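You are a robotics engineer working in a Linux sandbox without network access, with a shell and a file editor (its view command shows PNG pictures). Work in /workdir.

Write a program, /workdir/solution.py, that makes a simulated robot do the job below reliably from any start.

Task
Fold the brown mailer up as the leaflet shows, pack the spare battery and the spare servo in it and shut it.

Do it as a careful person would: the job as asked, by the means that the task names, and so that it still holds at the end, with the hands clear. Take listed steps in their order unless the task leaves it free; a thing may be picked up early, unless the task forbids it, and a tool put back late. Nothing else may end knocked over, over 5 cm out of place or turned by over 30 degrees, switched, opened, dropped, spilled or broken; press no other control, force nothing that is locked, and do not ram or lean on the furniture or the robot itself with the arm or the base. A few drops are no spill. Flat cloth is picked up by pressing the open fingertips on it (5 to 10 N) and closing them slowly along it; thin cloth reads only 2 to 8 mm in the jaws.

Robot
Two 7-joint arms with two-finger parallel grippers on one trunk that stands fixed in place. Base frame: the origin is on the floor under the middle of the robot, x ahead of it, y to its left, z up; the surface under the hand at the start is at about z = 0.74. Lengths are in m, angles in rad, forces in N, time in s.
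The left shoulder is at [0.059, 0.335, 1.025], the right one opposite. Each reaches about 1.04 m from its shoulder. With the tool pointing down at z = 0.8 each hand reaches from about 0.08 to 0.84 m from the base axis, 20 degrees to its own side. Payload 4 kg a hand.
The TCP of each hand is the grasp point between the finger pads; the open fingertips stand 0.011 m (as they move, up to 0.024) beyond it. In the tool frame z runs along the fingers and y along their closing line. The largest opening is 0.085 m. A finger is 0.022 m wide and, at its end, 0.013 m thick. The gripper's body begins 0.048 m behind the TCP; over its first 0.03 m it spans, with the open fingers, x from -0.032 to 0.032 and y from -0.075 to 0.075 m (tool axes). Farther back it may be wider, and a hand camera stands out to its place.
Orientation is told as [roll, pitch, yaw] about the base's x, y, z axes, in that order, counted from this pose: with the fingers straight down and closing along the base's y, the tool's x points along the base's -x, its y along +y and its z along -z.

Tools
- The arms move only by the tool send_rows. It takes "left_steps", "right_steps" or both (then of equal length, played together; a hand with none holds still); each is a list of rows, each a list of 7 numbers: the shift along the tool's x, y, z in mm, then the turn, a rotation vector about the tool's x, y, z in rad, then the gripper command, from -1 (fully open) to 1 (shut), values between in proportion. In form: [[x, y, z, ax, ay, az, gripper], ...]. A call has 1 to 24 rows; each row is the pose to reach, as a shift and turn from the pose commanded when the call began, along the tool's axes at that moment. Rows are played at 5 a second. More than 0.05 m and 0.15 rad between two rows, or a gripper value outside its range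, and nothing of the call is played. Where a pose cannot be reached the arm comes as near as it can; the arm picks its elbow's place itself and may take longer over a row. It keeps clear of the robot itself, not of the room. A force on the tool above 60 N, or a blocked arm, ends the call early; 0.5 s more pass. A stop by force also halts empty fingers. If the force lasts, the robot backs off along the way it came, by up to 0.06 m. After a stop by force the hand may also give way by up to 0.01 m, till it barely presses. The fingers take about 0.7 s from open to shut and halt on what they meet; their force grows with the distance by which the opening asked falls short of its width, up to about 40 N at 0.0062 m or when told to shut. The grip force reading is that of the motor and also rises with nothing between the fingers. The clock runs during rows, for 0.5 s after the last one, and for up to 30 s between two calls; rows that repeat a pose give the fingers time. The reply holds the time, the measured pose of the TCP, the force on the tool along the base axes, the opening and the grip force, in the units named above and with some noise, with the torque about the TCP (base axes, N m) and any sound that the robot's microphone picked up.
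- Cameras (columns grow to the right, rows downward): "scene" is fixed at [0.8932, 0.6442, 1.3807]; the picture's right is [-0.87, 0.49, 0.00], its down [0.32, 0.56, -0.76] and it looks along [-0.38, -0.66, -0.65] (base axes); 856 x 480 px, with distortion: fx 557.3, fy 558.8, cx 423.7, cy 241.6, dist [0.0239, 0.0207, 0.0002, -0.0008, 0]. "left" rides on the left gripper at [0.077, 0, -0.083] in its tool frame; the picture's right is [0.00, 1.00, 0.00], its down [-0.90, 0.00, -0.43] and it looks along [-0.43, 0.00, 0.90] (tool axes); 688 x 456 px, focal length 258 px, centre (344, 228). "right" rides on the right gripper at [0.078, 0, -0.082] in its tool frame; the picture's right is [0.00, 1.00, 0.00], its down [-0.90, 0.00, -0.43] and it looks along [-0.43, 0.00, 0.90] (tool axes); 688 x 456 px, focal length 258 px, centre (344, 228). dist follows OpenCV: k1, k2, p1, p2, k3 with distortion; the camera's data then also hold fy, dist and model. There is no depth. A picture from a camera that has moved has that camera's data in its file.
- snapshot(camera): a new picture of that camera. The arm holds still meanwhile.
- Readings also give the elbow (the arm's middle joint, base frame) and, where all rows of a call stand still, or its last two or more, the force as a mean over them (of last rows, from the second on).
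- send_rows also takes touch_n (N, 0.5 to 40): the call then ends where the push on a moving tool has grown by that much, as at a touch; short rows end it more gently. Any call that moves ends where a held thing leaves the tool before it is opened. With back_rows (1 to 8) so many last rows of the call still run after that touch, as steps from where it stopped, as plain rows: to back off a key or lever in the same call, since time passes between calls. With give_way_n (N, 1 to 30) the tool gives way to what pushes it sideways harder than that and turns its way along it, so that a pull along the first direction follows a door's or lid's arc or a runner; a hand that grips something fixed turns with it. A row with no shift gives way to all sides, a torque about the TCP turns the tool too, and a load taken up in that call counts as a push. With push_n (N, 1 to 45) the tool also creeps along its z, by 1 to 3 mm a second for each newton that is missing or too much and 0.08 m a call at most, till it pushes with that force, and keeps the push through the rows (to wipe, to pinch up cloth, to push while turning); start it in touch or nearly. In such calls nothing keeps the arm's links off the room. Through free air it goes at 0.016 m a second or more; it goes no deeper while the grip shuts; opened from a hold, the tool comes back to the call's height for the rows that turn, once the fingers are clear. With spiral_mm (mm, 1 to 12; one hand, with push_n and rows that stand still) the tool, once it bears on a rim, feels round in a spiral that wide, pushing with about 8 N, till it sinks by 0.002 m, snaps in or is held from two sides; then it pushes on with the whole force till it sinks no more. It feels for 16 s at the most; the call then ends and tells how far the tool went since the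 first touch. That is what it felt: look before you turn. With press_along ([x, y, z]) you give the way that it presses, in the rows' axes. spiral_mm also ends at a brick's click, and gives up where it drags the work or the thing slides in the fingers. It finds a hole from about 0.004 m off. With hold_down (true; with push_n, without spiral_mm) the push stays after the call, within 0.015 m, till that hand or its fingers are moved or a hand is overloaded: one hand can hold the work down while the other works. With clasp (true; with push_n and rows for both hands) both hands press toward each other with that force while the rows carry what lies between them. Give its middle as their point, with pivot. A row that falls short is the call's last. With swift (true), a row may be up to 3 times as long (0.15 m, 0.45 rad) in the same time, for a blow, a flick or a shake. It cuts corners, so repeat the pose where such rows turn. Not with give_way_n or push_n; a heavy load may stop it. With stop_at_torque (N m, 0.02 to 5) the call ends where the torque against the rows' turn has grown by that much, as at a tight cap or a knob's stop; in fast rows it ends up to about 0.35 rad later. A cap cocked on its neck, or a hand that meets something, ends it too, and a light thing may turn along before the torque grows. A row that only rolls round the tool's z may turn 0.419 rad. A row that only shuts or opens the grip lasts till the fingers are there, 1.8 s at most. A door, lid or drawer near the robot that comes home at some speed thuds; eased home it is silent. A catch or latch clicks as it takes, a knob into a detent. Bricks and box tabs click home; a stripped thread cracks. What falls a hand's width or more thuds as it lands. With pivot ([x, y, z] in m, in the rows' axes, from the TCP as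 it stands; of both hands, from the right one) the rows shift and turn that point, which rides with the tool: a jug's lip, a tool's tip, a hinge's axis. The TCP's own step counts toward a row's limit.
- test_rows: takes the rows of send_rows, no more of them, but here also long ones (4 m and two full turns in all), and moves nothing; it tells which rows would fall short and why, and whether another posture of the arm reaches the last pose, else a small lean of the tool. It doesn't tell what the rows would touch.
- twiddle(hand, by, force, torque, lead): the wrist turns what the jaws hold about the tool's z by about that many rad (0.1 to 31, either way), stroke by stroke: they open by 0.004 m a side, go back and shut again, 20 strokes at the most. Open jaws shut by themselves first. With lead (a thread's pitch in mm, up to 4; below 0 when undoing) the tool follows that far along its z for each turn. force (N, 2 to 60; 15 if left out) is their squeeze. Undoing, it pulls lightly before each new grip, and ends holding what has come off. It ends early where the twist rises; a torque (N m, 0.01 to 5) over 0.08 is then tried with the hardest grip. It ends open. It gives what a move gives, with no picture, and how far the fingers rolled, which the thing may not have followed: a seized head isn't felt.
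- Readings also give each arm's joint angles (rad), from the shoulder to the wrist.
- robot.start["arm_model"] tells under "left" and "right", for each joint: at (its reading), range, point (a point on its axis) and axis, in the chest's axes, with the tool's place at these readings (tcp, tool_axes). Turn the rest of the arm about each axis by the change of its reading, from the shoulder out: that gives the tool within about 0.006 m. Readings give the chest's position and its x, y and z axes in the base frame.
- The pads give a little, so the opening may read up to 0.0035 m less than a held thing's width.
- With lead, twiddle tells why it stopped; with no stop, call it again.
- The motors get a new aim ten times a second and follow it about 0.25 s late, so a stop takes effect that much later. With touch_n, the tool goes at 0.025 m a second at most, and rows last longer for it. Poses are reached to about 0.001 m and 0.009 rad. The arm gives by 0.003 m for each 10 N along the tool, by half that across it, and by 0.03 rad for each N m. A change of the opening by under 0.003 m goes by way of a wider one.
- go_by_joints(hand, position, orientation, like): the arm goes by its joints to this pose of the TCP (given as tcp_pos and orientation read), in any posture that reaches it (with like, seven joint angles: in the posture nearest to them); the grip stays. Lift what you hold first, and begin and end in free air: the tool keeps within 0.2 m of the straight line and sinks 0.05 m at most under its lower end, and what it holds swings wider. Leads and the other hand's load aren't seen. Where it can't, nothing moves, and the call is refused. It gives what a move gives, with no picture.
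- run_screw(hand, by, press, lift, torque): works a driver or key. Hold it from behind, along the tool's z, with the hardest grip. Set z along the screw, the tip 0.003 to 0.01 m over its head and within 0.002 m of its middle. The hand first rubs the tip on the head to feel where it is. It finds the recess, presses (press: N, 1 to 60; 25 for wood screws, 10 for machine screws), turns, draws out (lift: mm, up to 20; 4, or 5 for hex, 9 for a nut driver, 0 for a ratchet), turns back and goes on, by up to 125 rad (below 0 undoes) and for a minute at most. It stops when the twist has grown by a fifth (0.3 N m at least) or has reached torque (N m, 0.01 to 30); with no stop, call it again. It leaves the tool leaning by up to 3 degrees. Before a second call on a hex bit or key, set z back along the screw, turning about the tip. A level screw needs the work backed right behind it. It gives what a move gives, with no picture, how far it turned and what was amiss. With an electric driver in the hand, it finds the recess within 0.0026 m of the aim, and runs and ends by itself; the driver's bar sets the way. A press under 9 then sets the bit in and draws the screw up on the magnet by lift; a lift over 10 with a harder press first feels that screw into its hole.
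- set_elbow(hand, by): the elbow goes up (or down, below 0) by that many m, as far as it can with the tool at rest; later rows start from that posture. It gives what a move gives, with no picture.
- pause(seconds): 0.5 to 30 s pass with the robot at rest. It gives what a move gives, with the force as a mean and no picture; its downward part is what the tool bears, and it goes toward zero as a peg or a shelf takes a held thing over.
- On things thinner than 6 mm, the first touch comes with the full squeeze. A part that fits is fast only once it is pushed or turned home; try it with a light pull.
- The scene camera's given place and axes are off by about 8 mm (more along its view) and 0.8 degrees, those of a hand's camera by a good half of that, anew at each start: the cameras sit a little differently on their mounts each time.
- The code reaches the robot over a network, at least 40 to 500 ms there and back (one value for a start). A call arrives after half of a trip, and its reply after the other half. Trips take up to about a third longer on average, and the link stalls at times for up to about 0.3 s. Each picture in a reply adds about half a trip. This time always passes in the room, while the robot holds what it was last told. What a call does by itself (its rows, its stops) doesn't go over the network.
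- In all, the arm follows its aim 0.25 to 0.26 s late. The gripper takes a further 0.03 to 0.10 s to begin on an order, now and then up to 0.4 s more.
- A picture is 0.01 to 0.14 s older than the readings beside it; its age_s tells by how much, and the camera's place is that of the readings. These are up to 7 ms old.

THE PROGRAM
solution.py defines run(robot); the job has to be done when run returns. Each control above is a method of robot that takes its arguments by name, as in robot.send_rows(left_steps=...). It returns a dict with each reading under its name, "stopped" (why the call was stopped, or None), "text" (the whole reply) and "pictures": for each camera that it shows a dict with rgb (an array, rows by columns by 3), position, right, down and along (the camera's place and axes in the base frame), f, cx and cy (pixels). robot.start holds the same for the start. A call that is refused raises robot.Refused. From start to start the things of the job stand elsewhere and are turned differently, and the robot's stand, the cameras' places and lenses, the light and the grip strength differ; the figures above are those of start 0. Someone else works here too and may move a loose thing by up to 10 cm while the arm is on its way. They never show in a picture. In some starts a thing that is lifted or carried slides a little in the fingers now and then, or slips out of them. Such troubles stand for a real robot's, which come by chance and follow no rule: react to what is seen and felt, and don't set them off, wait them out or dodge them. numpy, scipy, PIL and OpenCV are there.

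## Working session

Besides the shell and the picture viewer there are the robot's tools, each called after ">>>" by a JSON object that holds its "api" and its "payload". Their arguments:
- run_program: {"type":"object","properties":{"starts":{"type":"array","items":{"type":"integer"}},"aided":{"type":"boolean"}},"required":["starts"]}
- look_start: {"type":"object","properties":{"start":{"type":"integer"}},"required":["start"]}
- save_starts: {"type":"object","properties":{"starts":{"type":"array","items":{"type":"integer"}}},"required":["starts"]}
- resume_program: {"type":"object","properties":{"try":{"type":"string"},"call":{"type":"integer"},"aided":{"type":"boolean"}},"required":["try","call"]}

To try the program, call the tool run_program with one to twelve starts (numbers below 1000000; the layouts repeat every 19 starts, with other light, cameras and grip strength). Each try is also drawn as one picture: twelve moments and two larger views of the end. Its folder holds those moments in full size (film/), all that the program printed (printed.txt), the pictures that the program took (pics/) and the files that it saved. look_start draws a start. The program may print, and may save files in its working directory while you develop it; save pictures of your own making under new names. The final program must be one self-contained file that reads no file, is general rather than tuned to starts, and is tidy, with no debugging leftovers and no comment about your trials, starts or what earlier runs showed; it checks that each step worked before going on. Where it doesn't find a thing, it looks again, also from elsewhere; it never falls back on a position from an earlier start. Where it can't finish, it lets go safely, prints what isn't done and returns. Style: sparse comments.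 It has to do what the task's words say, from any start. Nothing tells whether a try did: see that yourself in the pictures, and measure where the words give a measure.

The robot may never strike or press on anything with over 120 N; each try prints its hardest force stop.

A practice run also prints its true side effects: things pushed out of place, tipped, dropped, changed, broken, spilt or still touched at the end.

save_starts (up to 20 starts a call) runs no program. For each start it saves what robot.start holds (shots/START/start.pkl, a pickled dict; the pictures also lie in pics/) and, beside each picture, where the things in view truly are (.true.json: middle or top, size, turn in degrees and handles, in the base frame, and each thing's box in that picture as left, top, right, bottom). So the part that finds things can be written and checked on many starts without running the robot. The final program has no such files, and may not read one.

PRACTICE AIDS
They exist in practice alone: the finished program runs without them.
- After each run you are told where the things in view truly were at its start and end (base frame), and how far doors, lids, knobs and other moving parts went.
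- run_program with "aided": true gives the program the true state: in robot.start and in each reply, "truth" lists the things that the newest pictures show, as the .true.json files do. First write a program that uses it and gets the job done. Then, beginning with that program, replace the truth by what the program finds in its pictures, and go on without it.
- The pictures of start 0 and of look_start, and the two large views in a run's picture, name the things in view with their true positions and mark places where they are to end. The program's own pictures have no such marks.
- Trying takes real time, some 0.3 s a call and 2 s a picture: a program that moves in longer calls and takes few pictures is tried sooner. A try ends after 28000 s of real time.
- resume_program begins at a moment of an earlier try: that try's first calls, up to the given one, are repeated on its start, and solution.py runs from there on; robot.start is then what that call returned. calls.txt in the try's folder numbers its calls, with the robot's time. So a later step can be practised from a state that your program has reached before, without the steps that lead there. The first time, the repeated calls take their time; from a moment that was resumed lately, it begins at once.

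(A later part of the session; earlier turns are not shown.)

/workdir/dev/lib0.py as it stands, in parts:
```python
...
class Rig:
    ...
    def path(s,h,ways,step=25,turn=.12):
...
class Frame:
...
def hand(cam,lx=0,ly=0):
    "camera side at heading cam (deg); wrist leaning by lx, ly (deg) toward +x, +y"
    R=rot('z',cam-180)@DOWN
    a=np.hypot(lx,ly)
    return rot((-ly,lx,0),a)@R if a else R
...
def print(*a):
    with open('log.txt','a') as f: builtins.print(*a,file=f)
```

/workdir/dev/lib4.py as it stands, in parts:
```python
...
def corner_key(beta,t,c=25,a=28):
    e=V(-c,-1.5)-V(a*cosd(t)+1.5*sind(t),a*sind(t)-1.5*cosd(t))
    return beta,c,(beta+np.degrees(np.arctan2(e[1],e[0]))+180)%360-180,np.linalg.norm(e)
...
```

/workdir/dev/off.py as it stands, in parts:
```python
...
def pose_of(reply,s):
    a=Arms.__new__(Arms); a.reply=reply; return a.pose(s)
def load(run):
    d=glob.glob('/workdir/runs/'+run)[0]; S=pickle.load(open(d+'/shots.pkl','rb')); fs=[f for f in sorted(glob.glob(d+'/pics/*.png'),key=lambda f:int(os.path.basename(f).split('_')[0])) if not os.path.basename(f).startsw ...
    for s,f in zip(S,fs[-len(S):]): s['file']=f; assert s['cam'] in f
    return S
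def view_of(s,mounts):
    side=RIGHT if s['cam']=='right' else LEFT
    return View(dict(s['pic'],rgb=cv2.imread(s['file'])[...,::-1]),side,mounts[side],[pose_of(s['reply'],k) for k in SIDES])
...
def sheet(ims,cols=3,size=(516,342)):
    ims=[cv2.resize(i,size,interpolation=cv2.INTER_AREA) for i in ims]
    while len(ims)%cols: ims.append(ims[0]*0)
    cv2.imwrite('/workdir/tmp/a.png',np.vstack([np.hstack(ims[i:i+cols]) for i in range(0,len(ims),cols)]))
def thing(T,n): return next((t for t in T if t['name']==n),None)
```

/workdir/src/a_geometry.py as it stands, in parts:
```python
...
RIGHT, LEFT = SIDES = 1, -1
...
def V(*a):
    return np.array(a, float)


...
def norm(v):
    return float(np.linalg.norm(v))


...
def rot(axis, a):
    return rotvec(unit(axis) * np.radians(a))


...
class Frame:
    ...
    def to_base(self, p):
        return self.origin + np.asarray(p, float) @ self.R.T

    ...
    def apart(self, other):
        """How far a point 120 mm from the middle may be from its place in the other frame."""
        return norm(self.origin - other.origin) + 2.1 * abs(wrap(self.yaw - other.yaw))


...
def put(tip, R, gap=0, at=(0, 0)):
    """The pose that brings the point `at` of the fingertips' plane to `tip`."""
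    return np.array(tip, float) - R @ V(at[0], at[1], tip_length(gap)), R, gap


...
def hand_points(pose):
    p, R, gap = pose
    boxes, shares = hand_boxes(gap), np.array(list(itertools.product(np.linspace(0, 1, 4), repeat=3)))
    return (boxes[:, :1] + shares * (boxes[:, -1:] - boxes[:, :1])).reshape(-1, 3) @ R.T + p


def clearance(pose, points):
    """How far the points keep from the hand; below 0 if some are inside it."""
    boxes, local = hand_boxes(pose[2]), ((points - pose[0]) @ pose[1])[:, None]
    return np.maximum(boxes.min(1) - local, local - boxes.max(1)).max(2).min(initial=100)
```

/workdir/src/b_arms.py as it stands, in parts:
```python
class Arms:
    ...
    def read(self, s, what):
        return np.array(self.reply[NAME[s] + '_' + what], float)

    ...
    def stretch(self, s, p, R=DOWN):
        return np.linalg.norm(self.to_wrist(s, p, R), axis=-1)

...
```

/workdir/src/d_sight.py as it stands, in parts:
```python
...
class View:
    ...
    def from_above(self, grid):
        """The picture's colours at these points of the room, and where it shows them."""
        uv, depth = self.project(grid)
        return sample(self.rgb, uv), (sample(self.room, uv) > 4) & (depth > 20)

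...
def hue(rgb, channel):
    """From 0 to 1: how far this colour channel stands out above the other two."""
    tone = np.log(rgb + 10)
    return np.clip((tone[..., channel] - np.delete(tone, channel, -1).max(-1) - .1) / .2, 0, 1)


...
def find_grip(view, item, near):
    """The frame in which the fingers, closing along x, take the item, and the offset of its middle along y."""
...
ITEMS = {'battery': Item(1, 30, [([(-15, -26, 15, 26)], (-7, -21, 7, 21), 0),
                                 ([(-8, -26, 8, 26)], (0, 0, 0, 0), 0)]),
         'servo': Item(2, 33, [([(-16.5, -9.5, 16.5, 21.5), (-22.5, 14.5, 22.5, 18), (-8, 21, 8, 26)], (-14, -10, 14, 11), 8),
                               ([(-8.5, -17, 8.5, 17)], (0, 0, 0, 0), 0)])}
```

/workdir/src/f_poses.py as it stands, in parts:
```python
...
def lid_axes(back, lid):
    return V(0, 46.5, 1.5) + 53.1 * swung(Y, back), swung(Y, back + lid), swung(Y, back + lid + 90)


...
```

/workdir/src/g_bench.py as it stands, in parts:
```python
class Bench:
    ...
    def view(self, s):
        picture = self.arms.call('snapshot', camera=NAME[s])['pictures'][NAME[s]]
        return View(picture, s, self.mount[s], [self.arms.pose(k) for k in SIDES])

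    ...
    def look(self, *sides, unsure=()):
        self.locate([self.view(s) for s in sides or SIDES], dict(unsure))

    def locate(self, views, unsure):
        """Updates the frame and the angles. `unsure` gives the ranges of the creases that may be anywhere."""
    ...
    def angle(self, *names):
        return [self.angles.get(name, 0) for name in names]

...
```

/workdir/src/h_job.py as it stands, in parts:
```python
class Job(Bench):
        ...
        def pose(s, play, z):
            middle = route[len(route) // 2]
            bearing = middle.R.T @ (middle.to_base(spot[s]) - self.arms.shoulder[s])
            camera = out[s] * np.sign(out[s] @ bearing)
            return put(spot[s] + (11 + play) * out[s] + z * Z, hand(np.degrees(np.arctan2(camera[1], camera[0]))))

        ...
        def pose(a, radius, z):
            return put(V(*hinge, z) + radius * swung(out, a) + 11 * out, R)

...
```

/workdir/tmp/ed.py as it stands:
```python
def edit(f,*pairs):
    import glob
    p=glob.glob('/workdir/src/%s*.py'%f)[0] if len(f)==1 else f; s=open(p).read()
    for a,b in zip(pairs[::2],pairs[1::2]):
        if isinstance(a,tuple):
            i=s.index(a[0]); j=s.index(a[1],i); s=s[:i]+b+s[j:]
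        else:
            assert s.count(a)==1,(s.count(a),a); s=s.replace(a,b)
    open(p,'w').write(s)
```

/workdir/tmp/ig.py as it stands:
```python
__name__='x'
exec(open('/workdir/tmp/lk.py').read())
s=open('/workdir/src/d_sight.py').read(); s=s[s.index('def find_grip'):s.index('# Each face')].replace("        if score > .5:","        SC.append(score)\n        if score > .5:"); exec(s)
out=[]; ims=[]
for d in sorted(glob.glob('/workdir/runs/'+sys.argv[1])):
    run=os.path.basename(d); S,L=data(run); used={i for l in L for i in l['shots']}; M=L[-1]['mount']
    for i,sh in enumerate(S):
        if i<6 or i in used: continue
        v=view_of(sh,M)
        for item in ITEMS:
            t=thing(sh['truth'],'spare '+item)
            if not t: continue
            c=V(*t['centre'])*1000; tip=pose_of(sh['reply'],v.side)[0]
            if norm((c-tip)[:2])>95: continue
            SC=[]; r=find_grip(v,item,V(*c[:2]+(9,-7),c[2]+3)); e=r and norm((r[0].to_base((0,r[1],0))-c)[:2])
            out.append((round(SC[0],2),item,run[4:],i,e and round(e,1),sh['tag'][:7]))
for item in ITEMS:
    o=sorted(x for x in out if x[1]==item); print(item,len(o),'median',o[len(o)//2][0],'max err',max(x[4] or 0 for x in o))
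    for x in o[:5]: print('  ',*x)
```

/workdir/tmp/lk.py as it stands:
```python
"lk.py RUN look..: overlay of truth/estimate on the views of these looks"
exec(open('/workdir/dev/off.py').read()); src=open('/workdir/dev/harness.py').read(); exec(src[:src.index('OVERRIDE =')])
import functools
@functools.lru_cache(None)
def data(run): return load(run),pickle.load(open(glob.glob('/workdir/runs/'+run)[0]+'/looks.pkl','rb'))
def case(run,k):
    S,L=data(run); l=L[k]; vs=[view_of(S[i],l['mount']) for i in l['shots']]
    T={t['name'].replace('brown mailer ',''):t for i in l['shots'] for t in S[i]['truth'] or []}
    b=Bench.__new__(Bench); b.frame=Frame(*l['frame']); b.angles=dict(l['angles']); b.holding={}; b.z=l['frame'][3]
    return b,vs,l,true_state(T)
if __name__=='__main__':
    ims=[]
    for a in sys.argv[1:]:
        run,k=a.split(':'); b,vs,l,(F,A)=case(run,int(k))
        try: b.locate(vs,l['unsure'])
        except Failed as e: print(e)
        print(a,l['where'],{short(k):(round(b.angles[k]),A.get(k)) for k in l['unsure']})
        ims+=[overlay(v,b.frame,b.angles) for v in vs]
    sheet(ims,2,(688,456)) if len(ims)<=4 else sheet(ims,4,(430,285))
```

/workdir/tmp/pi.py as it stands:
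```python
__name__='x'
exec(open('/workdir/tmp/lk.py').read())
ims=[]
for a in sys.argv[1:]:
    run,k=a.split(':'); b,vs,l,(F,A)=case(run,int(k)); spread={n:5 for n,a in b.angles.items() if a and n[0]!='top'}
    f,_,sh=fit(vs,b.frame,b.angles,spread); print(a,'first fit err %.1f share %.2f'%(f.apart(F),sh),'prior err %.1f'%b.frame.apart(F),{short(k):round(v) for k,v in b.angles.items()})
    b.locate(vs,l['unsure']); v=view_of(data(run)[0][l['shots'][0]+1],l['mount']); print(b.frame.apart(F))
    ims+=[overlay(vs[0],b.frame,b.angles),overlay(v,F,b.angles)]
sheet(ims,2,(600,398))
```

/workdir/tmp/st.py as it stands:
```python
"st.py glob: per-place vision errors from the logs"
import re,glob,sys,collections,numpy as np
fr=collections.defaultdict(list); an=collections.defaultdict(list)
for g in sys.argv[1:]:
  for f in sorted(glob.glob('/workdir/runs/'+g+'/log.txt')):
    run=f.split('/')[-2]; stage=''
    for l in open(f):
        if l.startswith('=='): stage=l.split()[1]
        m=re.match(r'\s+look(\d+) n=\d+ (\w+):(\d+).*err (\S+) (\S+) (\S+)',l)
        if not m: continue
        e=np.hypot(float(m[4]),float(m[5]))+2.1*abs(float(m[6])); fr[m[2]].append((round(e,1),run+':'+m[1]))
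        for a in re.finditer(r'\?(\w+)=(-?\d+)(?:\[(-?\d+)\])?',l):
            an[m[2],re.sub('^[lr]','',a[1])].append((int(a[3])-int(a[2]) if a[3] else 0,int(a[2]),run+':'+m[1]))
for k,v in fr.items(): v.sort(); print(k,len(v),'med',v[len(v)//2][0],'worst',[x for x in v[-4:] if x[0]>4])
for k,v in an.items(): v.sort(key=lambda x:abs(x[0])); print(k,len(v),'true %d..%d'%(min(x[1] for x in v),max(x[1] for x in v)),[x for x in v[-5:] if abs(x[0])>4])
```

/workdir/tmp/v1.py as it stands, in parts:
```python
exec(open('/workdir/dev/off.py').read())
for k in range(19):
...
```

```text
truly, parts that move: brown mailer left outer wall turns from 90 (shut) to 0 (open) degrees: -0 at the start, -0.2 to 90.6 on the way, 89.5 at the end; brown mailer left wall top turns from 90 (shut) to 0 (open) degrees: -0 at the start, -0 to 94.7 on the way, 93.9 at the end; brown mailer left back ear turns from 90 (shut) to 0 (open) degrees: 0 at the start, -0.1 to 159.1 on the way, 89.4 at the end; brown mailer left inner wall turns from 90 (shut) to 0 (open) degrees: -0 at the start, -0 to 109.9 on the way, 85.3 at the end; brown mailer left front ear turns from 90 (shut) to 0 (open) degrees: -0 at the start, -22.6 to 161.6 on the way, 89.4 at the end; brown mailer back wall turns from 90 (shut) to 0 (open) degrees: -0 at the start, -0 to 134.1 on the way, 91.4 at the end; brown mailer left lid wing turns from 90 (shut) to 0 (open) degrees: 0 at the start, 0 to 163 on the way, 96.2 at the end; brown mailer front wall turns from 90 (shut) to 0 (open) degrees: 0 at the start, 0 to 144.3 on the way, 84.5 at the end

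start 75: the program ran to its end; ended at 1060 s after 465 calls; force stops 0; side effects: none; picture: runs/067_start75/film.png
truly, at the start (base frame, m): brown mailer middle [0.322, -0.01, 0.741], turned -124.0 degrees; spare battery middle [0.336, -0.24, 0.748], turned -69.0 degrees; brown mailer inside top [0.325, -0.012, 0.743], turned -124.0 degrees; spare servo middle [0.341, -0.321, 0.749], turned -61.0 degrees; brown mailer left outer wall middle [0.38, 0.077, 0.741], turned to -0.0 degrees (shut 90.0, open 0.0); brown mailer left back ear middle [0.434, 0.029, 0.741], turned to 0.0 degrees (shut 90.0, open 0.0); brown mailer left wall top middle [0.397, 0.102, 0.741], turned to -0.0 degrees (shut 90.0, open 0.0); brown mailer back wall middle [0.383, -0.051, 0.741], turned to -0.0 degrees (shut 90.0, open 0.0); brown mailer left front ear middle [0.315, 0.108, 0.741], turned to -0.0 degrees (shut 90.0, open 0.0); brown mailer left inner wall middle [0.413, 0.126, 0.741], turned to -0.0 degrees (shut 90.0, open 0.0); red plug middle [0.584, -0.453, 0.746], turned 0.0 degrees; brown mailer front wall middle [0.262, 0.03, 0.741], turned to 0.0 degrees (shut 90.0, open 0.0); brown mailer left lid wing middle [0.49, -0.019, 0.741], turned to 0.0 degrees (shut 90.0, open 0.0); brown mailer lid middle [0.442, -0.091, 0.741], turned to -0.0 degrees (shut 90.0, open 0.0); yellow plug middle [0.643, -0.451, 0.746], turned 0.0 degrees; brown mailer right back ear middle [0.329, -0.129, 0.741], turned to 0.0 degrees (shut 90.0, open 0.0)
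truly, at the end (base frame, m): brown mailer inside top [0.45, 0.007, 0.743], turned -90.0 degrees; brown mailer left wall top middle [0.445, 0.083, 0.794], turned to 93.9 degrees (shut 90.0, open 0.0); brown mailer left front ear middle [0.416, 0.083, 0.768], turned to 89.3 degrees (shut 90.0, open 0.0); brown mailer left outer wall middle [0.445, 0.086, 0.768], turned to 89.5 degrees (shut 90.0, open 0.0); brown mailer left inner wall middle [0.445, 0.079, 0.768], turned to 85.3 degrees (shut 90.0, open 0.0); brown mailer left lid wing middle [0.449, 0.073, 0.774], turned to 95.9 degrees (shut 90.0, open 0.0); brown mailer lid middle [0.448, 0.007, 0.792], turned to 93.5 degrees (shut 90.0, open 0.0); brown mailer front wall middle [0.397, 0.007, 0.768], turned to 84.5 degrees (shut 90.0, open 0.0); brown mailer tuck flap middle [0.403, 0.007, 0.767], turned to 85.5 degrees (shut 90.0, open 0.0); brown mailer back wall middle [0.492, 0.008, 0.768], turned to 89.3 degrees (shut 90.0, open 0.0); brown mailer right wall top middle [0.446, -0.068, 0.794], turned to 93.7 degrees (shut 90.0, open 0.0); brown mailer right lid wing middle [0.449, -0.058, 0.773], turned to 95.6 degrees (shut 90.0, open 0.0); brown mailer right front ear middle [0.417, -0.068, 0.768], turned to 89.3 degrees (shut 90.0, open 0.0); brown mailer right inner wall middle [0.446, -0.064, 0.768], turned to 85.5 degrees (shut 90.0, open 0.0); brown mailer right outer wall middle [0.446, -0.071, 0.768], turned to 89.5 degrees (shut 90.0, open 0.0); mailer leaflet middle [0.708, 0.107, 0.873], turned -89.0 degrees
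truly, parts that move: brown mailer left outer wall turns from 90 (shut) to 0 (open) degrees: -0 at the start, -0.2 to 90.9 on the way, 89.5 at the end; brown mailer left back ear turns from 90 (shut) to 0 (open) degrees: 0 at the start, -0.5 to 159.3 on the way, 89.4 at the end; brown mailer left wall top turns from 90 (shut) to 0 (open) degrees: -0 at the start, -0 to 94.3 on the way, 93.9 at the end; brown mailer back wall turns from 90 (shut) to 0 (open) degrees: -0 at the start, -0 to 133.1 on the way, 89.3 at the end; brown mailer left front ear turns from 90 (shut) to 0 (open) degrees: -0 at the start, -23.9 to 164.9 on the way, 89.3 at the end; brown mailer left inner wall turns from 90 (shut) to 0 (open) degrees: -0 at the start, -0 to 110.3 on the way, 85.3 at the end; brown mailer front wall turns from 90 (shut) to 0 (open) degrees: 0 at the start, 0 to 144.8 on the way, 84.5 at the end; brown mailer left lid wing turns from 90 (shut) to 0 (open) degrees: 0 at the start, 0 to 167.2 on the way, 95.9 at the end
```

```bash
cd /workdir; for d in runs/067_*; do echo "$d: $(grep -E '^!!|^END|Traceback' $d/log.txt | cut -c1-110)"; done
```

```text
runs/067_start57: END DONE t=980 FR=84 BA=91 LI=91 TU=88 rFE=89 rBE=89 rO=90 rT=94 rI=86 rW=96 lFE=89 lBE=89 lO=90 lT=94 lI=85 l
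runs/067_start59: END DONE t=820 FR=85 BA=91 LI=92 TU=87 rFE=89 rBE=89 rO=90 rT=94 rI=85 rW=96 lFE=89 lBE=89 lO=90 lT=94 lI=85 l
runs/067_start60: !! the front wall: the battery was not gripped
END DONE t=1028 FR=85 BA=91 LI=91 TU=88 rFE=89 rBE=89 rO=90 rT=94 rI=85 rW=98 lFE=89 lBE=89 lO=90 lT=94 lI=85 
runs/067_start62: !! shutting the lid: the right hand was stopped (out of reach)
!! shutting the lid: the right hand was stopped (out of reach)
!! shutting the lid: the right hand was stopped (out of reach)
!! shutting the lid: the right hand was stopped (out of reach)
END not done: shutting the lid t=986 FR=89 BA=91 LI=61 TU=131 rFE=90 rBE=89 rO=90 rT=94 rI=85 rW=95 lFE=91 lBE
runs/067_start63: !! packing the servo: the servo slipped out
END DONE t=841 FR=84 BA=91 LI=91 TU=88 rFE=89 rBE=89 rO=90 rT=94 rI=86 rW=95 lFE=89 lBE=89 lO=90 lT=94 lI=85 l
runs/067_start64: !! the front wall: the battery was not gripped
END DONE t=1047 FR=85 BA=91 LI=91 TU=88 rFE=89 rBE=89 rO=90 rT=94 rI=86 rW=96 lFE=89 lBE=89 lO=90 lT=94 lI=85 
runs/067_start66: !! the front wall: a finger came down on the battery
!! the front wall: the battery slipped out
END DONE t=1080 FR=84 BA=91 LI=91 TU=88 rFE=89 rBE=89 rO=90 rT=94 rI=86 rW=96 lFE=90 lBE=89 lO=90 lT=92 lI=87 
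runs/067_start68: END DONE t=935 FR=85 BA=91 LI=91 TU=88 rFE=89 rBE=89 rO=90 rT=94 rI=85 rW=94 lFE=89 lBE=89 lO=90 lT=94 lI=85 l
runs/067_start69: !! packing the servo: the servo was not gripped
END DONE t=865 FR=85 BA=91 LI=91 TU=88 rFE=89 rBE=89 rO=90 rT=94 rI=86 rW=96 lFE=90 lBE=89 lO=90 lT=94 lI=85 l
runs/067_start70: END DONE t=947 FR=85 BA=91 LI=91 TU=88 rFE=89 rBE=89 rO=90 rT=94 rI=86 rW=94 lFE=90 lBE=89 lO=90 lT=94 lI=85 l
runs/067_start73: END DONE t=916 FR=84 BA=91 LI=91 TU=88 rFE=89 rBE=89 rO=90 rT=94 rI=86 rW=94 lFE=89 lBE=89 lO=90 lT=94 lI=85 l
runs/067_start75: END DONE t=1060 FR=84 BA=89 LI=94 TU=86 rFE=89 rBE=89 rO=90 rT=94 rI=86 rW=96 lFE=89 lBE=89 lO=90 lT=94 lI=85 
```

```bash
cd /workdir
sed -n '/== 15/,$p' runs/067_start62/log.txt | cut -c1-200; awk '/shutting the lid/{p=1} p' runs/067_start62/replies.txt | grep -E '^---|reach|right_joint|right_elbow' | head -24 | cut -c1-420; for r in 57 59 60 63 64 66 68 69 70 73 75; do awk '/shutting the lid/{p=1} p' runs/067_start$r/replies.txt | grep -A24 -E "^---.*'right_steps': 24}" | grep -E 'right_joint' | sed -n 1,2p | tr '\n' ' '; echo; done
```

```text
== 15 shutting the lid[] call 407 t=812
  look68 n=412 hold_rim:1066  (445 6 -89) err 0.8 -0.4 0.2 | FR=90 BA=91 TU=55 rT=94 rW=95 lFE=90 lBE=90[99] lO=90 lT=94 lI=86 lW=99[113]
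     n=415 shut_lid:1474 r[-1. -0.  2.] g23 l[-0.  0. 33.] g0 out of reach 
!! shutting the lid: the right hand was stopped (out of reach)
  look69 n=421 overview:961  (447 6 -88) err -0.0 -1.0 0.0 | ?LI=28 ?TU=70 rBE=89 rO=90 rT=94 rI=85 rW=95 lBE=89[99] lO=90 lT=94 lI=86 lW=98[113]
     go_by_joints right <module>:74 [ -12.   34.  -61.   81. -151.  -82.  131.] [-12.  11. -25.  94.   5.  75. -14.] 
  look70 n=426 hold_rim:1068  (447 6 -88) err 0.4 -0.6 -0.3 | FR=89 BA=90 LI=28 TU=70 rT=94 rW=95 lFE=89 lBE=89[99] lO=90 lT=94 lI=86 lW=98[113]
  look71 n=430 hold_rim:1072  (447 6 -88) err 0.3 -1.1 -0.4 | FR=89 BA=90 LI=28 TU=70 rT=94 rW=95 lFE=90 lBE=90[99] lO=90 lT=94 lI=86 lW=98[113]
     n=433 shut_lid:1474 r[-2.  1.  3.] g23 l[-5.  3. 34.] g0 out of reach 
!! shutting the lid: the right hand was stopped (out of reach)
     set_elbow left views_from:924 [ -18.   47.  -86.   81. -133.  -94.  117.] [  -8.   30.  -49.   81. -158.  -80.  138.] 
  look72 n=440 overview:961  (448 5 -87) err 0.2 -0.6 -0.6 | ?LI=30[33] ?TU=72 rBE=89 rO=90 rT=94 rI=85 rW=95 lBE=89[99] lO=90 lT=94 lI=86 lW=98[113]
     go_by_joints right <module>:74 [ -12.   36.  -65.   80. -147.  -84.  129.] [-12.  12. -26.  94.   5.  76. -15.] 
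     go_by_joints left <module>:74 [  -8.   30.  -49.   81. -158.  -80.  138.] [-12.  11. -25.  94.   5.  75. -14.] 
  look73 n=447 hold_rim:1068  (448 5 -87) err 0.7 -0.7 -0.7 | FR=89 BA=90 LI=30 TU=72 rT=94 rW=95 lFE=89 lBE=89[99] lO=90 lT=94 lI=86 lW=98[113]
  look74 n=451 hold_rim:1072  (448 5 -87) err 0.8 -1.1 -0.6 | FR=89 BA=90 LI=30 TU=72 rT=94 rW=95 lFE=91 lBE=91 lO=90 lT=94 lI=86 lW=98[113]
     n=455 shut_lid:1474 r[-3. -2.  3.] g24 l[-6.  4. 35.] g0 out of reach 
!! shutting the lid: the right hand was stopped (out of reach)
     set_elbow right views_from:924 [ -16.   56.  -98.   80. -123. -103.  109.] [  -7.   30.  -50.   81. -157.  -80.  137.] 
  look75 n=462 overview:961  (448 5 -87) err 0.2 -1.1 0.3 | ?LI=30 ?TU=71 rBE=89 rO=90 rT=94 rI=85 rW=95 lBE=89[99] lO=90 lT=94 lI=86 lW=98[113]
     go_by_joints right <module>:74 [  -7.   30.  -50.   81. -157.  -80.  137.] [-14.  12. -29.  94.   6.  76. -15.] 
  look76 n=467 hold_rim:1068  (448 5 -87) err 0.7 -1.2 -0.2 | FR=89 BA=91 LI=30 TU=71 rT=94 rW=95 lFE=89 lBE=89[99] lO=90 lT=94 lI=86 lW=98[113]
  look77 n=471 hold_rim:1072  (448 5 -87) err 0.7 -0.5 0.2 | FR=89 BA=91 LI=30 TU=71 rT=94 rW=95 lFE=91 lBE=91 lO=90 lT=94 lI=86 lW=98[113]
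     n=474 shut_lid:1474 r[-1.  2.  2.] g23 l[-7.  5. 36.] g0 out of reach 
!! shutting the lid: the right hand was stopped (out of reach)
END not done: shutting the lid t=986 FR=89 BA=91 LI=61 TU=131 rFE=90 rBE=89 rO=90 rT=94 rI=85 rW=95 lFE=91 lBE=91 lO=90 lT=94 lI=86 lW=98
--- 410 shutting the lid[] send_rows {'right_steps': 5}
right_joint angles: [0.229, 0.284, -0.016, 1.696, -0.368, 1.115, 1.517]
right_elbow: [0.1747, -0.3081, 1.429]
--- 413 shutting the lid[] send_rows {'right_steps': 5}
right_joint angles: [0.401, 0.449, -0.087, 1.656, -0.347, 0.911, 1.309]
right_elbow: [0.2316, -0.2627, 1.4027]
--- 414 shutting the lid[] send_rows {'right_steps': 24}
right_joint angles: [0.403, 0.546, -0.136, 1.885, -0.431, 0.62, 1.417]
right_elbow: [0.2641, -0.2495, 1.3853]
--- 415 shutting the lid[] send_rows {'right_steps': 24}
right_joint angles: [0.483, 0.869, -0.675, 2.532, -0.703, -1.279, 1.655]
right_elbow: [0.3475, -0.1865, 1.3021]
right hand out of reach, approached as far as the arm can: row 17 (row 17: joint 4 at its end (1 is at the shoulder); short by 0.005 m and 0.052 rad)
--- 416 shutting the lid[] send_rows {'right_steps': 8}
right_joint angles: [0.368, 0.6, -0.812, 2.496, -0.888, -1.03, 1.826]
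right_elbow: [0.2798, -0.2545, 1.3752]
--- 417 shutting the lid[] send_rows {'left_steps': 8}
right_joint angles: [0.368, 0.602, -0.812, 2.496, -0.887, -1.031, 1.824]
right_elbow: [0.2803, -0.2517, 1.373]
--- 418 shutting the lid[] send_rows {'right_steps': 3, 'left_steps': 3}
right_joint angles: [0.23, 0.23, -0.848, 2.386, -1.178, -0.616, 2.122]
right_elbow: [0.154, -0.3167, 1.4347]
--- 419 shutting the lid[] send_rows {'right_steps': 22, 'left_steps': 22}
right_joint angles: [-0.206, 0.59, -1.059, 1.41, -2.632, -1.433, 2.295]
right_joint angles: [0.059, 0.646, -0.654, 1.876, 0.126, 0.56, 0.885] right_joint angles: [-0.089, 0.897, -1.21, 2.231, -1.363, -0.778, 2.478] 
right_joint angles: [0.36, 0.538, -0.223, 1.927, -0.38, 0.555, 1.295] right_joint angles: [0.403, 0.532, -0.445, 2.271, -1.051, -0.241, 1.95] 
right_joint angles: [0.339, 0.55, -0.223, 1.892, -0.367, 0.574, 1.3] right_joint angles: [0.597, 0.494, -0.131, 2.248, -0.353, -0.096, 1.251] 
right_joint angles: [0.428, 0.534, -0.115, 1.908, -0.464, 0.602, 1.398] right_joint angles: [-0.127, 1.091, -1.424, 2.243, -1.349, -1.058, 2.501] 
right_joint angles: [0.445, 0.539, -0.08, 1.901, -0.496, 0.614, 1.452] right_joint angles: [-0.15, 1.204, -1.527, 2.236, -1.34, -1.187, 2.573] 
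right_joint angles: [0.394, 0.539, -0.175, 1.906, -0.417, 0.585, 1.349] right_joint angles: [0.353, 0.538, -0.48, 2.25, -1.117, -0.216, 2.068] 
right_joint angles: [0.422, 0.538, -0.12, 1.906, -0.463, 0.593, 1.396] right_joint angles: [0.264, 0.572, -0.593, 2.251, -1.178, -0.29, 2.142] 
right_joint angles: [0.428, 0.548, -0.103, 1.878, -0.468, 0.616, 1.405] right_joint angles: [0.565, 0.499, -0.166, 2.236, -0.44, -0.082, 1.368] 
right_joint angles: [0.379, 0.585, -0.124, 1.808, -0.452, 0.735, 1.374] right_joint angles: [0.581, 0.515, -0.204, 2.302, -0.536, -0.262, 1.447] 
right_joint angles: [0.393, 0.536, -0.183, 1.913, -0.4, 0.559, 1.295] right_joint angles: [0.672, 0.487, -0.082, 2.258, -0.318, -0.105, 1.164] 
right_joint angles: [0.37, 0.538, -0.187, 1.908, -0.412, 0.581, 1.356] right_joint angles: [0.204, 0.723, -0.897, 2.398, -0.932, -0.876, 1.929] 
```

```bash
cd /workdir; python3 - <<'EOF'
import pickle
st=pickle.load(open('shots/5/start.pkl','rb')); m=st['arm_model']['right']
print(m['range']); print(m.keys())
EOF
python3 tmp/ig.py '067*'; python3 tmp/st.py '067*' | tail -40; grep -h -o '?LI=[0-9]*\(\[[0-9]*\]\)\?' runs/067*/log.txt | tr '\n' ' '
```

```text
[[-3.05433, 3.05433], [-2.19911, 2.19911], [-3.05433, 3.05433], [0.03491, 2.53073], [-3.05433, 3.05433], [-2.04204, 2.04204], [-3.05433, 3.05433]]
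dict_keys(['at', 'range', 'point', 'axis', 'slides', 'tcp', 'tool_axes'])
survey 12 med 1.1 worst []
overview 108 med 1.3 worst []
herd 68 med 0.8 worst []
hold_flat 36 med 1.1 worst []
raise_front 36 med 1.2 worst []
bend_tuck 36 med 1.3 worst []
raise_back 12 med 1.2 worst []
hold_front 112 med 1.1 worst []
fold_ear 48 med 1.1 worst []
roll_side 24 med 1.2 worst []
raise_side 72 med 1.1 worst []
iron 24 med 1.2 worst []
hold_back 24 med 2.0 worst []
lock 24 med 2.0 worst []
pack 24 med 2.5 worst [(np.float64(4.3), '067_start62:58'), (np.float64(4.9), '067_start62:55')]
peer_in 24 med 2.8 worst [(np.float64(5.5), '067_start73:52'), (np.float64(5.5), '067_start75:72'), (np.float64(9.6), '067_start70:52'), (np.float64(12.1), '067_start69:54')]
hold_rim 78 med 1.5 worst [(np.float64(4.4), '067_start64:58'), (np.float64(4.5), '067_start64:59'), (np.float64(4.7), '067_start62:64'), (np.float64(5.4), '067_start62:63')]
fold_wing 24 med 1.2 worst []
inspect 23 med 1.2 worst []
('raise_front', 'FR') 24 true 19..87 []
('bend_tuck', 'TU') 24 true 15..52 []
('fold_ear', 'BA') 48 true 58..75 []
('fold_ear', 'FE') 24 true 95..100 [(-5, 97, '067_start57:22'), (-5, 95, '067_start62:29'), (-5, 95, '067_start68:27')]
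('fold_ear', 'BE') 24 true 88..95 [(-5, 93, '067_start63:28'), (-5, 93, '067_start64:31'), (-5, 93, '067_start68:29'), (5, 89, '067_start75:44'), (-5, 93, '067_start75:49')]
('roll_side', 'FE') 24 true 95..100 [(-5, 95, '067_start62:48'), (-5, 97, '067_start63:30')]
('roll_side', 'BE') 20 true 88..95 [(5, 93, '067_start59:31'), (5, 95, '067_start60:33'), (5, 93, '067_start70:31'), (5, 93, '067_start73:31')]
('raise_side', 'I') 48 true 22..54 [(6, 50, '067_start62:41'), (6, 52, '067_start63:33'), (6, 52, '067_start68:44'), (-6, 30, '067_start69:43'), (6, 52, '067_start75:54')]
('raise_side', 'O') 12 true 49..50 []
('iron', 'BA') 22 true 60..89 []
('hold_back', 'BA') 12 true 88..89 []
('lock', 'O') 24 true 89..90 [(-5, 90, '067_start60:40')]
('fold_wing', 'W') 24 true 94..99 [(10, 96, '067_start59:60'), (10, 96, '067_start75:80'), (11, 95, '067_start63:61'), (13, 99, '067_start62:62'), (13, 97, '067_start69:57')]
('inspect', 'TU') 12 true 53..57 []
('inspect', 'LI') 2 true 91..91 [(-5, 91, '067_start60:64'), (-7, 91, '067_start57:64')]
('overview', 'BA') 4 true 76..76 [(-5, 76, '067_start59:16'), (-5, 76, '067_start60:18')]
('overview', 'LI') 3 true 28..30 []
('overview', 'TU') 3 true 70..72 []
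?LI=91[84] ?LI=91[86] ?LI=28 ?LI=30[33] ?LI=30 Traceback (most recent call last):
  File "/workdir/tmp/ig.py", line 16, in <module>
    out.append((round(SC[0],2),item,run[4:],i,e and round(e,1),sh['tag'][:7]))
                      ~~^^^
IndexError: list index out of range
```

```bash
cd /workdir; cat > tmp/k2.py <<'EOF'
exec(open('/workdir/dev/off.py').read())
class R_: start=pickle.load(open('/workdir/shots/5/start.pkl','rb'))
A=Arms(R_); print(A.shoulder)
def cp(back, slope, inset, tilt, gap, lean=20, x=32):
    hinge, along, inward = lid_axes(back, slope - back)
    R, gap = rot(X, tilt) @ hand(180, lean), 4 * round(gap / 4)
    return put(hinge + (89.5 - inset) * along - 1.5 * inward + x * X, R, gap, (-11, np.sign(R[1, 1]) * gap / 2))
hold=put((-79.8,-15,58.5),hand(0,15,-20,LEFT),0,(-4,0))
for F in [Frame(445,6,-89,740),Frame(447,6,-88,740),Frame(438,9,-91,740),Frame(420,-5,-90,740),Frame(470,20,-90,740)]:
  for lean,x in (20,32),(14,32):
    print(F.origin,lean,[(round(k[2]),round(A.stretch(RIGHT,*F.pose(cp(90,*k,lean,x))[:2])),round(clearance(cp(90,*k,lean,x),hand_points(hold)))) for k in [(90,15,0,80),(145,25,-14,80),corner_key(143,133),corner_key(151,133),corner_key(158,133),corner_key(158,120),(184,30,0,56)]])
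EOF
python3 tmp/k2.py; awk '/shutting the lid/{p=1} p' runs/067_start62/replies.txt | sed -n '/^--- 415/,/^--- 416/p' | cut -c1-200; grep -h "look.*hold_rim" runs/067_start*/log.txt | awk '{print $4,$5,$6}' | sort | uniq -c | sort -k2 | head -60 | tr '\n' ';'
```

```text
{1: array([  60.8, -335.2, 1024.6]), -1: array([  59.4,  335.4, 1024.6])}
[445.   6. 740.] 20 [(0, 472, 53), (-14, 481, 40), (36, 280, 33), (44, 250, 28), (51, 233, 26), (43, 249, 26), (0, 410, 28)]
[445.   6. 740.] 14 [(0, 489, 43), (-14, 499, 26), (36, 304, 20), (44, 275, 17), (51, 259, 17), (43, 274, 17), (0, 430, 19)]
[447.   6. 740.] 20 [(0, 475, 53), (-14, 485, 40), (36, 281, 33), (44, 250, 28), (51, 232, 26), (43, 249, 26), (0, 414, 28)]
[447.   6. 740.] 14 [(0, 493, 43), (-14, 503, 26), (36, 303, 20), (44, 273, 17), (51, 257, 17), (43, 273, 17), (0, 432, 19)]
[438.   9. 740.] 20 [(0, 463, 53), (-14, 472, 40), (36, 280, 33), (44, 253, 28), (51, 238, 26), (43, 252, 26), (0, 403, 28)]
[438.   9. 740.] 14 [(0, 482, 43), (-14, 491, 26), (36, 306, 20), (44, 280, 17), (51, 266, 17), (43, 279, 17), (0, 424, 19)]
[420.  -5. 740.] 20 [(0, 444, 53), (-14, 452, 40), (36, 257, 33), (44, 229, 28), (51, 215, 26), (43, 228, 26), (0, 382, 28)]
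[420.  -5. 740.] 14 [(0, 463, 43), (-14, 471, 26), (36, 282, 20), (44, 256, 17), (51, 243, 17), (43, 255, 17), (0, 402, 19)]
[470.  20. 740.] 20 [(0, 497, 53), (-14, 506, 40), (36, 308, 33), (44, 278, 28), (51, 261, 26), (43, 277, 26), (0, 437, 28)]
[470.  20. 740.] 14 [(0, 515, 43), (-14, 525, 26), (36, 331, 20), (44, 303, 17), (51, 286, 17), (43, 302, 17), (0, 456, 19)]
--- 415 shutting the lid[] send_rows {'right_steps': 24}
clock: 826.1
left_tcp_pos: [0.4208, 0.0903, 0.8167]
left_orientation: [0.384, -0.274, -1.593]
left_ft_force: [-0.2, 0.4, 33.3]
left_still pressing with: 35
left_ft_torque: [-0.29, 0.03, 0.05]
left_finger_gap: 0.0001
left_grasp_force: 33.3
left_joint angles: [0.202, 0.564, -0.487, 2.332, -0.918, -0.29, -1.21]
left_elbow: [0.2786, 0.2905, 1.3813]
right_tcp_pos: [0.4071, -0.0246, 0.8335]
right_orientation: [0.864, 0.227, -1.286]
right_ft_force: [-1.2, -0.2, 2.4]
right_ft_torque: [-0.04, 0.09, -0.01]
right_finger_gap: 0.0228
right_grasp_force: 2.2
right_joint angles: [0.483, 0.869, -0.675, 2.532, -0.703, -1.279, 1.655]
right_elbow: [0.3475, -0.1865, 1.3021]
right hand out of reach, approached as far as the arm can: row 17 (row 17: joint 4 at its end (1 is at the shoulder); short by 0.005 m and 0.052 rad)
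right joints allow a turn about the tool's z of: [5.411, -1.396]
chest position: [-0.0005, 0.0, 1.0248]
chest axes: [[1.0, 0.0, 0.0006], [0.0, 1.0, 0.0001], [-0.0006, -0.0001, 1.0]]
--- 416 shutting the lid[] send_rows {'right_steps': 8}
      2 (435 10 -91);      2 (435 10 -92);      1 (435 9 -91);      1 (436 9 -91);      2 (437 12 -90);      2 (437 12 -91);      2 (437 9 -91);      1 (437 9 -92);      1 (438 8 -92);      1 (439 8 -91);      1 (440 11 -90);      1 (440 7 -90);      1 (440 8 -90);      1 (440 8 -91);      1 (440 9 -89);      1 (440 9 -90);      1 (441 10 -91);      1 (441 9 -90);      2 (442 10 -90);      1 (442 11 -92);      2 (442 8 -89);      1 (442 8 -90);      4 (442 9 -90);      2 (442 9 -91);      1 (443 10 -91);      1 (443 11 -92);      2 (443 12 -93);      1 (443 7 -89);      1 (443 9 -91);      1 (444 10 -91);      1 (444 8 -90);      1 (444 9 -91);      1 (445 11 -93);      1 (445 6 -89);      1 (445 8 -90);      1 (445 8 -91);      1 (445 9 -89);      1 (445 9 -91);      1 (446 10 -93);      1 (446 7 -90);      1 (446 7 -91);      1 (446 8 -91);      2 (446 9 -93);      2 (447 6 -88);      2 (447 8 -91);      2 (447 9 -92);      4 (448 10 -91);      4 (448 5 -87);      2 (449 8 -92);      1 (449 9 -91);      1 (450 8 -92);      1 (451 7 -92);      1 (451 9 -91);      1 (452 7 -92);      1 (453 7 -92);
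```

```bash
cd /workdir/tmp; python3 - <<'EOF'
from ed import edit
edit('h', "corner_key(143, 133), corner_key(143, 133), corner_key(158, 133),\n                (158, 25, 15, 48),", "corner_key(143, 133), corner_key(143, 133), corner_key(151, 133),\n                corner_key(158, 118), (158, 25, 15, 48),")
edit('e', "V(450, 10, z)", "V(465, 20, z)", "V(440, 10, z)", "V(465, 20, z)")
EOF
sed -i 's/if score > .5:/if score > .38:/g' ig.py; cd ..; python3 tmp/ig.py '067*'; python3 tmp/pi.py 067_start69:54 067_start70:52; grep -E "look5[2-5] |peer" runs/067_start69/log.txt | cut -c1-170
```

```text
battery 54 median 0.96 max err 1.4
   0.6 battery start66 137 1.0 packing
   0.64 battery start66 131 0.0 packing
   0.76 battery start75 146 1.4 packing
   0.8 battery start75 152 1.4 packing
   0.85 battery start63 41 1.0 moving 
servo 43 median 0.72 max err 7.5
   0.41 servo start66 23 0.7 the fro
   0.45 servo start75 10 7.5 the fro
   0.56 servo start75 143 3.1 packing
   0.57 servo start69 104 1.2 packing
   0.59 servo start73 13 6.7 the fro
067_start69:54 first fit err 12.0 share 0.79 prior err 1.5 {'FR': 88, 'rFE': 92, 'lFE': 94, 'TU': 4, 'BA': 89, 'LI': 0, 'rBE': 86, 'lBE': 98, 'lT': 90, 'lI': 90, 'lO': 88, 'rT': 90, 'rI': 90, 'rO': 90}
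11.97328958525418
067_start70:52 first fit err 6.4 share 0.66 prior err 2.8 {'FR': 88, 'rFE': 94, 'lFE': 98, 'TU': 5, 'BA': 88, 'LI': 1, 'rBE': 85, 'lBE': 98, 'lT': 90, 'lI': 90, 'lO': 89, 'rT': 90, 'rI': 90, 'rO': 90}
9.629752787482055
     set_elbow right peer_in:1420 [  72.   42.   47.   76.  -30.   74. -115.] [  58.   37.   20.   76.  -12.   69. -128.] 
  look49 n=307 peer_in:1421  (447 10 -90) err 1.0 1.0 -0.8 | FR=90 BA=88 TU=6 rT=94 lFE=89 lBE=89[98] lO=90 lT=95 lI=85
  peer battery True {'battery': np.float64(-25.117677145026466)} [-25.1   8.7  15. ] (array([-25.4,   8. ,  11. ]), np.float64(90.76330167853916), 0)
  look52 n=328 overview:961  (447 10 -90) err 0.6 -0.4 -0.5 | TU=6 rBE=89 rO=90 rT=94 rI=85 lBE=89[98] lO=90 lT=95 lI=85
  look53 n=337 pack:1405  (446 10 -90) err 0.9 1.2 -0.8 | FR=90 BA=88 TU=6 rFE=89 rBE=89 rO=90 rT=94 rI=85 lT=95
  look54 n=344 peer_in:1421  (447 10 -91) err 0.7 9.1 1.4 | FR=90 BA=87 TU=4 rT=94 lFE=89 lBE=89[98] lO=90 lT=95 lI=85
  peer servo True {'battery': np.float64(-25.117677145026466), 'servo': np.float64(27.56823226250077)} [27.6 -2.2 15. ] (array([26.8, -3.4, 12. ]), np.float64(177.6389864
  look55 n=349 hold_rim:1068  (448 10 -91) err 0.5 -0.1 0.2 | FR=90 BA=87 TU=4 rFE=89 rBE=89 rO=90 rT=94 rI=85 lT=95
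```

View /workdir/tmp/a.png

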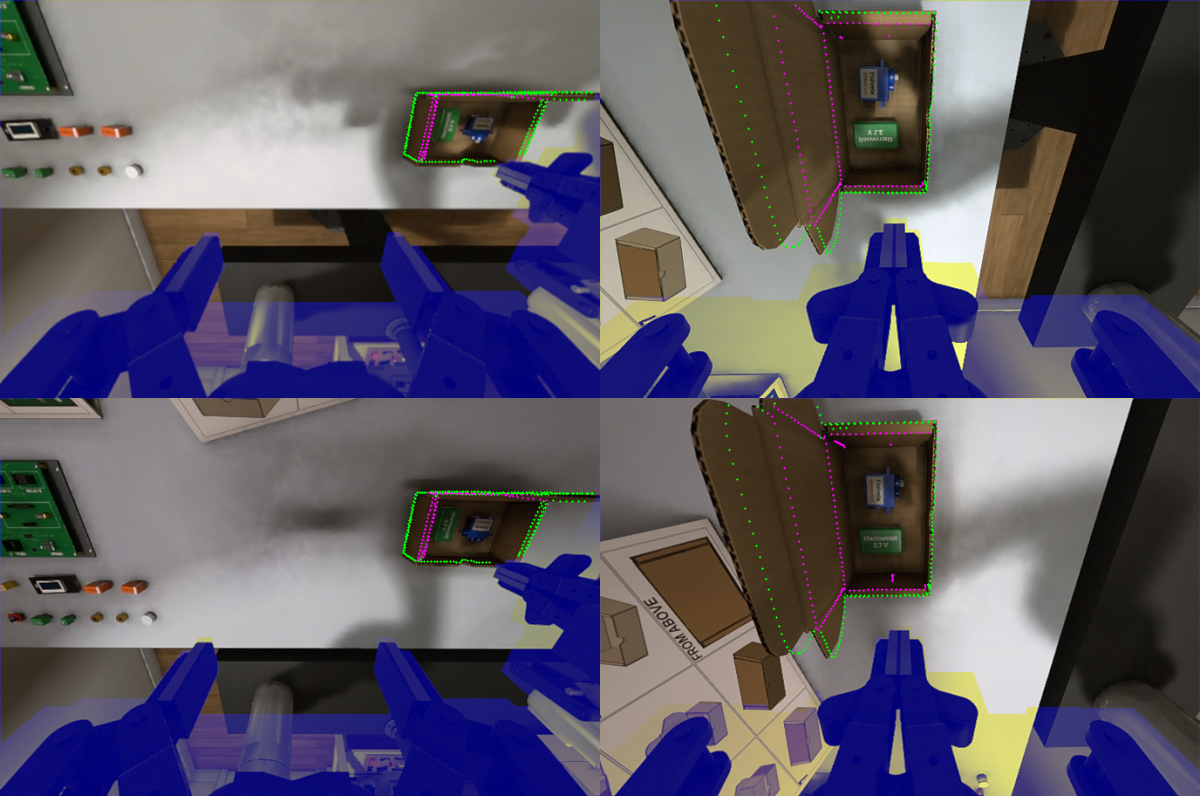

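```bash
cd /workdir; cat > tmp/pi2.py <<'EOF'
__name__='x'
exec(open('/workdir/tmp/lk.py').read())
for d in sorted(glob.glob('/workdir/runs/'+sys.argv[1])):
    run=os.path.basename(d); S,L=data(run)
    for k,l in enumerate(L):
        if l['where'].startswith('peer_in'):
            out=[]
            for mode in range(3):
                b,vs,m,(F,A)=case(run,k); own=view_of(S[l['shots'][0]+1],l['mount']); pe=b.frame.apart(F)
                try: b.locate([vs,[own],vs+[own]][mode],{}); out.append('%4.1f BA %.0f LI %.0f'%(b.frame.apart(F),*b.angle('back','lid')))
                except Failed: out.append('fail')
            print(run,k,'prior %.1f'%pe,'BA',A.get('back'),' | '.join(out))
EOF
python3 tmp/pi2.py '067*'
```

```text
067_start57 51 prior 1.2 BA 88.3  1.5 BA 87 LI 1 |  1.6 BA 87 LI 1 |  1.3 BA 88 LI -0
067_start57 54 prior 0.9 BA 88.3  0.9 BA 88 LI 0 |  2.0 BA 88 LI 1 |  1.1 BA 88 LI -0
067_start59 49 prior 2.5 BA 88.5  2.3 BA 88 LI -0 |  1.1 BA 88 LI 0 |  0.7 BA 89 LI -0
067_start59 52 prior 3.3 BA 88.1  1.2 BA 88 LI -1 |  1.1 BA 87 LI -1 |  1.2 BA 88 LI -1
067_start60 51 prior 2.5 BA 87.0  2.7 BA 88 LI 0 |  4.2 BA 87 LI -0 |  2.7 BA 88 LI -1
067_start60 54 prior 3.4 BA 87.0  3.4 BA 86 LI -0 |  2.0 BA 86 LI -0 |  1.7 BA 87 LI -2
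067_start62 56 prior 4.9 BA 87.7  3.9 BA 88 LI -0 |  1.8 BA 88 LI -0 |  2.2 BA 89 LI -1
067_start62 59 prior 4.2 BA 87.7  3.4 BA 88 LI -1 |  1.9 BA 88 LI -1 |  2.0 BA 89 LI -1
067_start63 48 prior 1.2 BA 88.3  1.6 BA 88 LI -0 |  2.0 BA 89 LI -0 |  1.7 BA 88 LI -0
067_start63 53 prior 1.9 BA 88.3  1.1 BA 88 LI -1 |  1.6 BA 88 LI -0 |  1.7 BA 88 LI 0
067_start64 51 prior 3.0 BA 88.2  2.5 BA 88 LI -0 |  1.4 BA 88 LI 0 |  2.1 BA 89 LI -1
067_start64 54 prior 2.7 BA 88.2  2.2 BA 89 LI -0 |  1.2 BA 88 LI -0 |  2.1 BA 89 LI -0
067_start66 58 prior 3.6 BA 88.0  4.2 BA 86 LI 1 |  1.2 BA 87 LI 1 |  2.5 BA 87 LI -0
067_start66 61 prior 3.8 BA 88.0  3.6 BA 87 LI 0 |  1.0 BA 87 LI 1 |  2.5 BA 87 LI 0
067_start68 49 prior 3.1 BA 88.3  2.9 BA 88 LI 1 |  1.6 BA 88 LI 1 |  1.8 BA 88 LI 0
067_start68 52 prior 4.2 BA 87.6  3.8 BA 89 LI -0 |  1.5 BA 87 LI -1 |  3.7 BA 89 LI -1
067_start69 49 prior 3.3 BA 88.2  3.0 BA 89 LI 0 |  2.0 BA 89 LI -0 |  3.1 BA 89 LI -0
067_start69 54 prior 1.5 BA 87.3 12.0 BA 90 LI 1 |  3.6 BA 87 LI -1 | 11.7 BA 90 LI 0
067_start70 49 prior 1.6 BA 87.6  2.1 BA 87 LI 3 |  1.4 BA 87 LI 2 |  2.5 BA 87 LI 2
067_start70 52 prior 2.8 BA 87.5  9.6 BA 88 LI 2 |  1.3 BA 86 LI 0 |  5.8 BA 86 LI 4
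067_start73 49 prior 1.1 BA 88.5  0.6 BA 88 LI 1 |  0.6 BA 88 LI 1 |  0.4 BA 89 LI -0
067_start73 52 prior 1.4 BA 88.0  5.6 BA 89 LI 1 |  1.5 BA 88 LI -0 |  5.4 BA 89 LI -0
067_start75 69 prior 0.8 BA 87.8  1.1 BA 88 LI 0 |  0.9 BA 88 LI 0 |  0.8 BA 89 LI -1
067_start75 72 prior 1.2 BA 87.4  5.5 BA 88 LI -0 |  0.9 BA 87 LI -1 |  5.3 BA 89 LI -0
```

```bash
cd /workdir/tmp; python3 - <<'EOF'
from ed import edit
edit('h', """        self.look(-s)
        found = find_grip(self.view(s), item, self.frame.to_base((0, 0, 15)))
""", """        view = self.view(s)
        self.locate([view], {})
        found = find_grip(view, item, self.frame.to_base((0, 0, 15)))
""")
EOF
cat > ig2.py <<'EOF'
__name__='x'
exec(open('/workdir/tmp/lk.py').read())
def cases(pat,item):
    for d in sorted(glob.glob('/workdir/runs/'+pat)):
        run=os.path.basename(d); S,L=data(run); used={i for l in L if not l['where'].startswith('peer_in') for i in l['shots']}; M=L[-1]['mount']
        for i,sh in enumerate(S):
            if i<6 or i in used: continue
            t=thing(sh['truth'],'spare '+item)
            if not t: continue
            side=RIGHT if sh['cam']=='right' else LEFT
            c=V(*t['centre'])*1000; tip=pose_of(sh['reply'],side)[0]
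            if norm((c-tip)[:2])>95: continue
            yield run[4:],i,view_of(sh,M),c,t
def crop(v,c,half=36):
    u=np.arange(-half,half+.1,.5); grid=c+np.stack([*np.meshgrid(u,u),np.full((len(u),len(u)),6)],-1)
    return v.from_above(grid)[0]
if sys.argv[1]=='show':
    ims=[]
    for run,i,v,c,t in cases(sys.argv[2],sys.argv[3]):
        rgb=crop(v,c); a=(255*(rgb[...,::-1]/255)**.7).astype('u1'); h=(hue(rgb,ITEMS[sys.argv[3]].channel)*255).astype('u1')
        im=np.ascontiguousarray(np.hstack([a,np.dstack([h]*3)])); cv2.putText(im,'%s %d'%(run[5:],i),(2,12),0,.45,(0,0,255)); ims.append(im)
    sheet(ims,6,(232,116))
EOF
python3 ig2.py show '067*' servo
```

```text
(no output)
```

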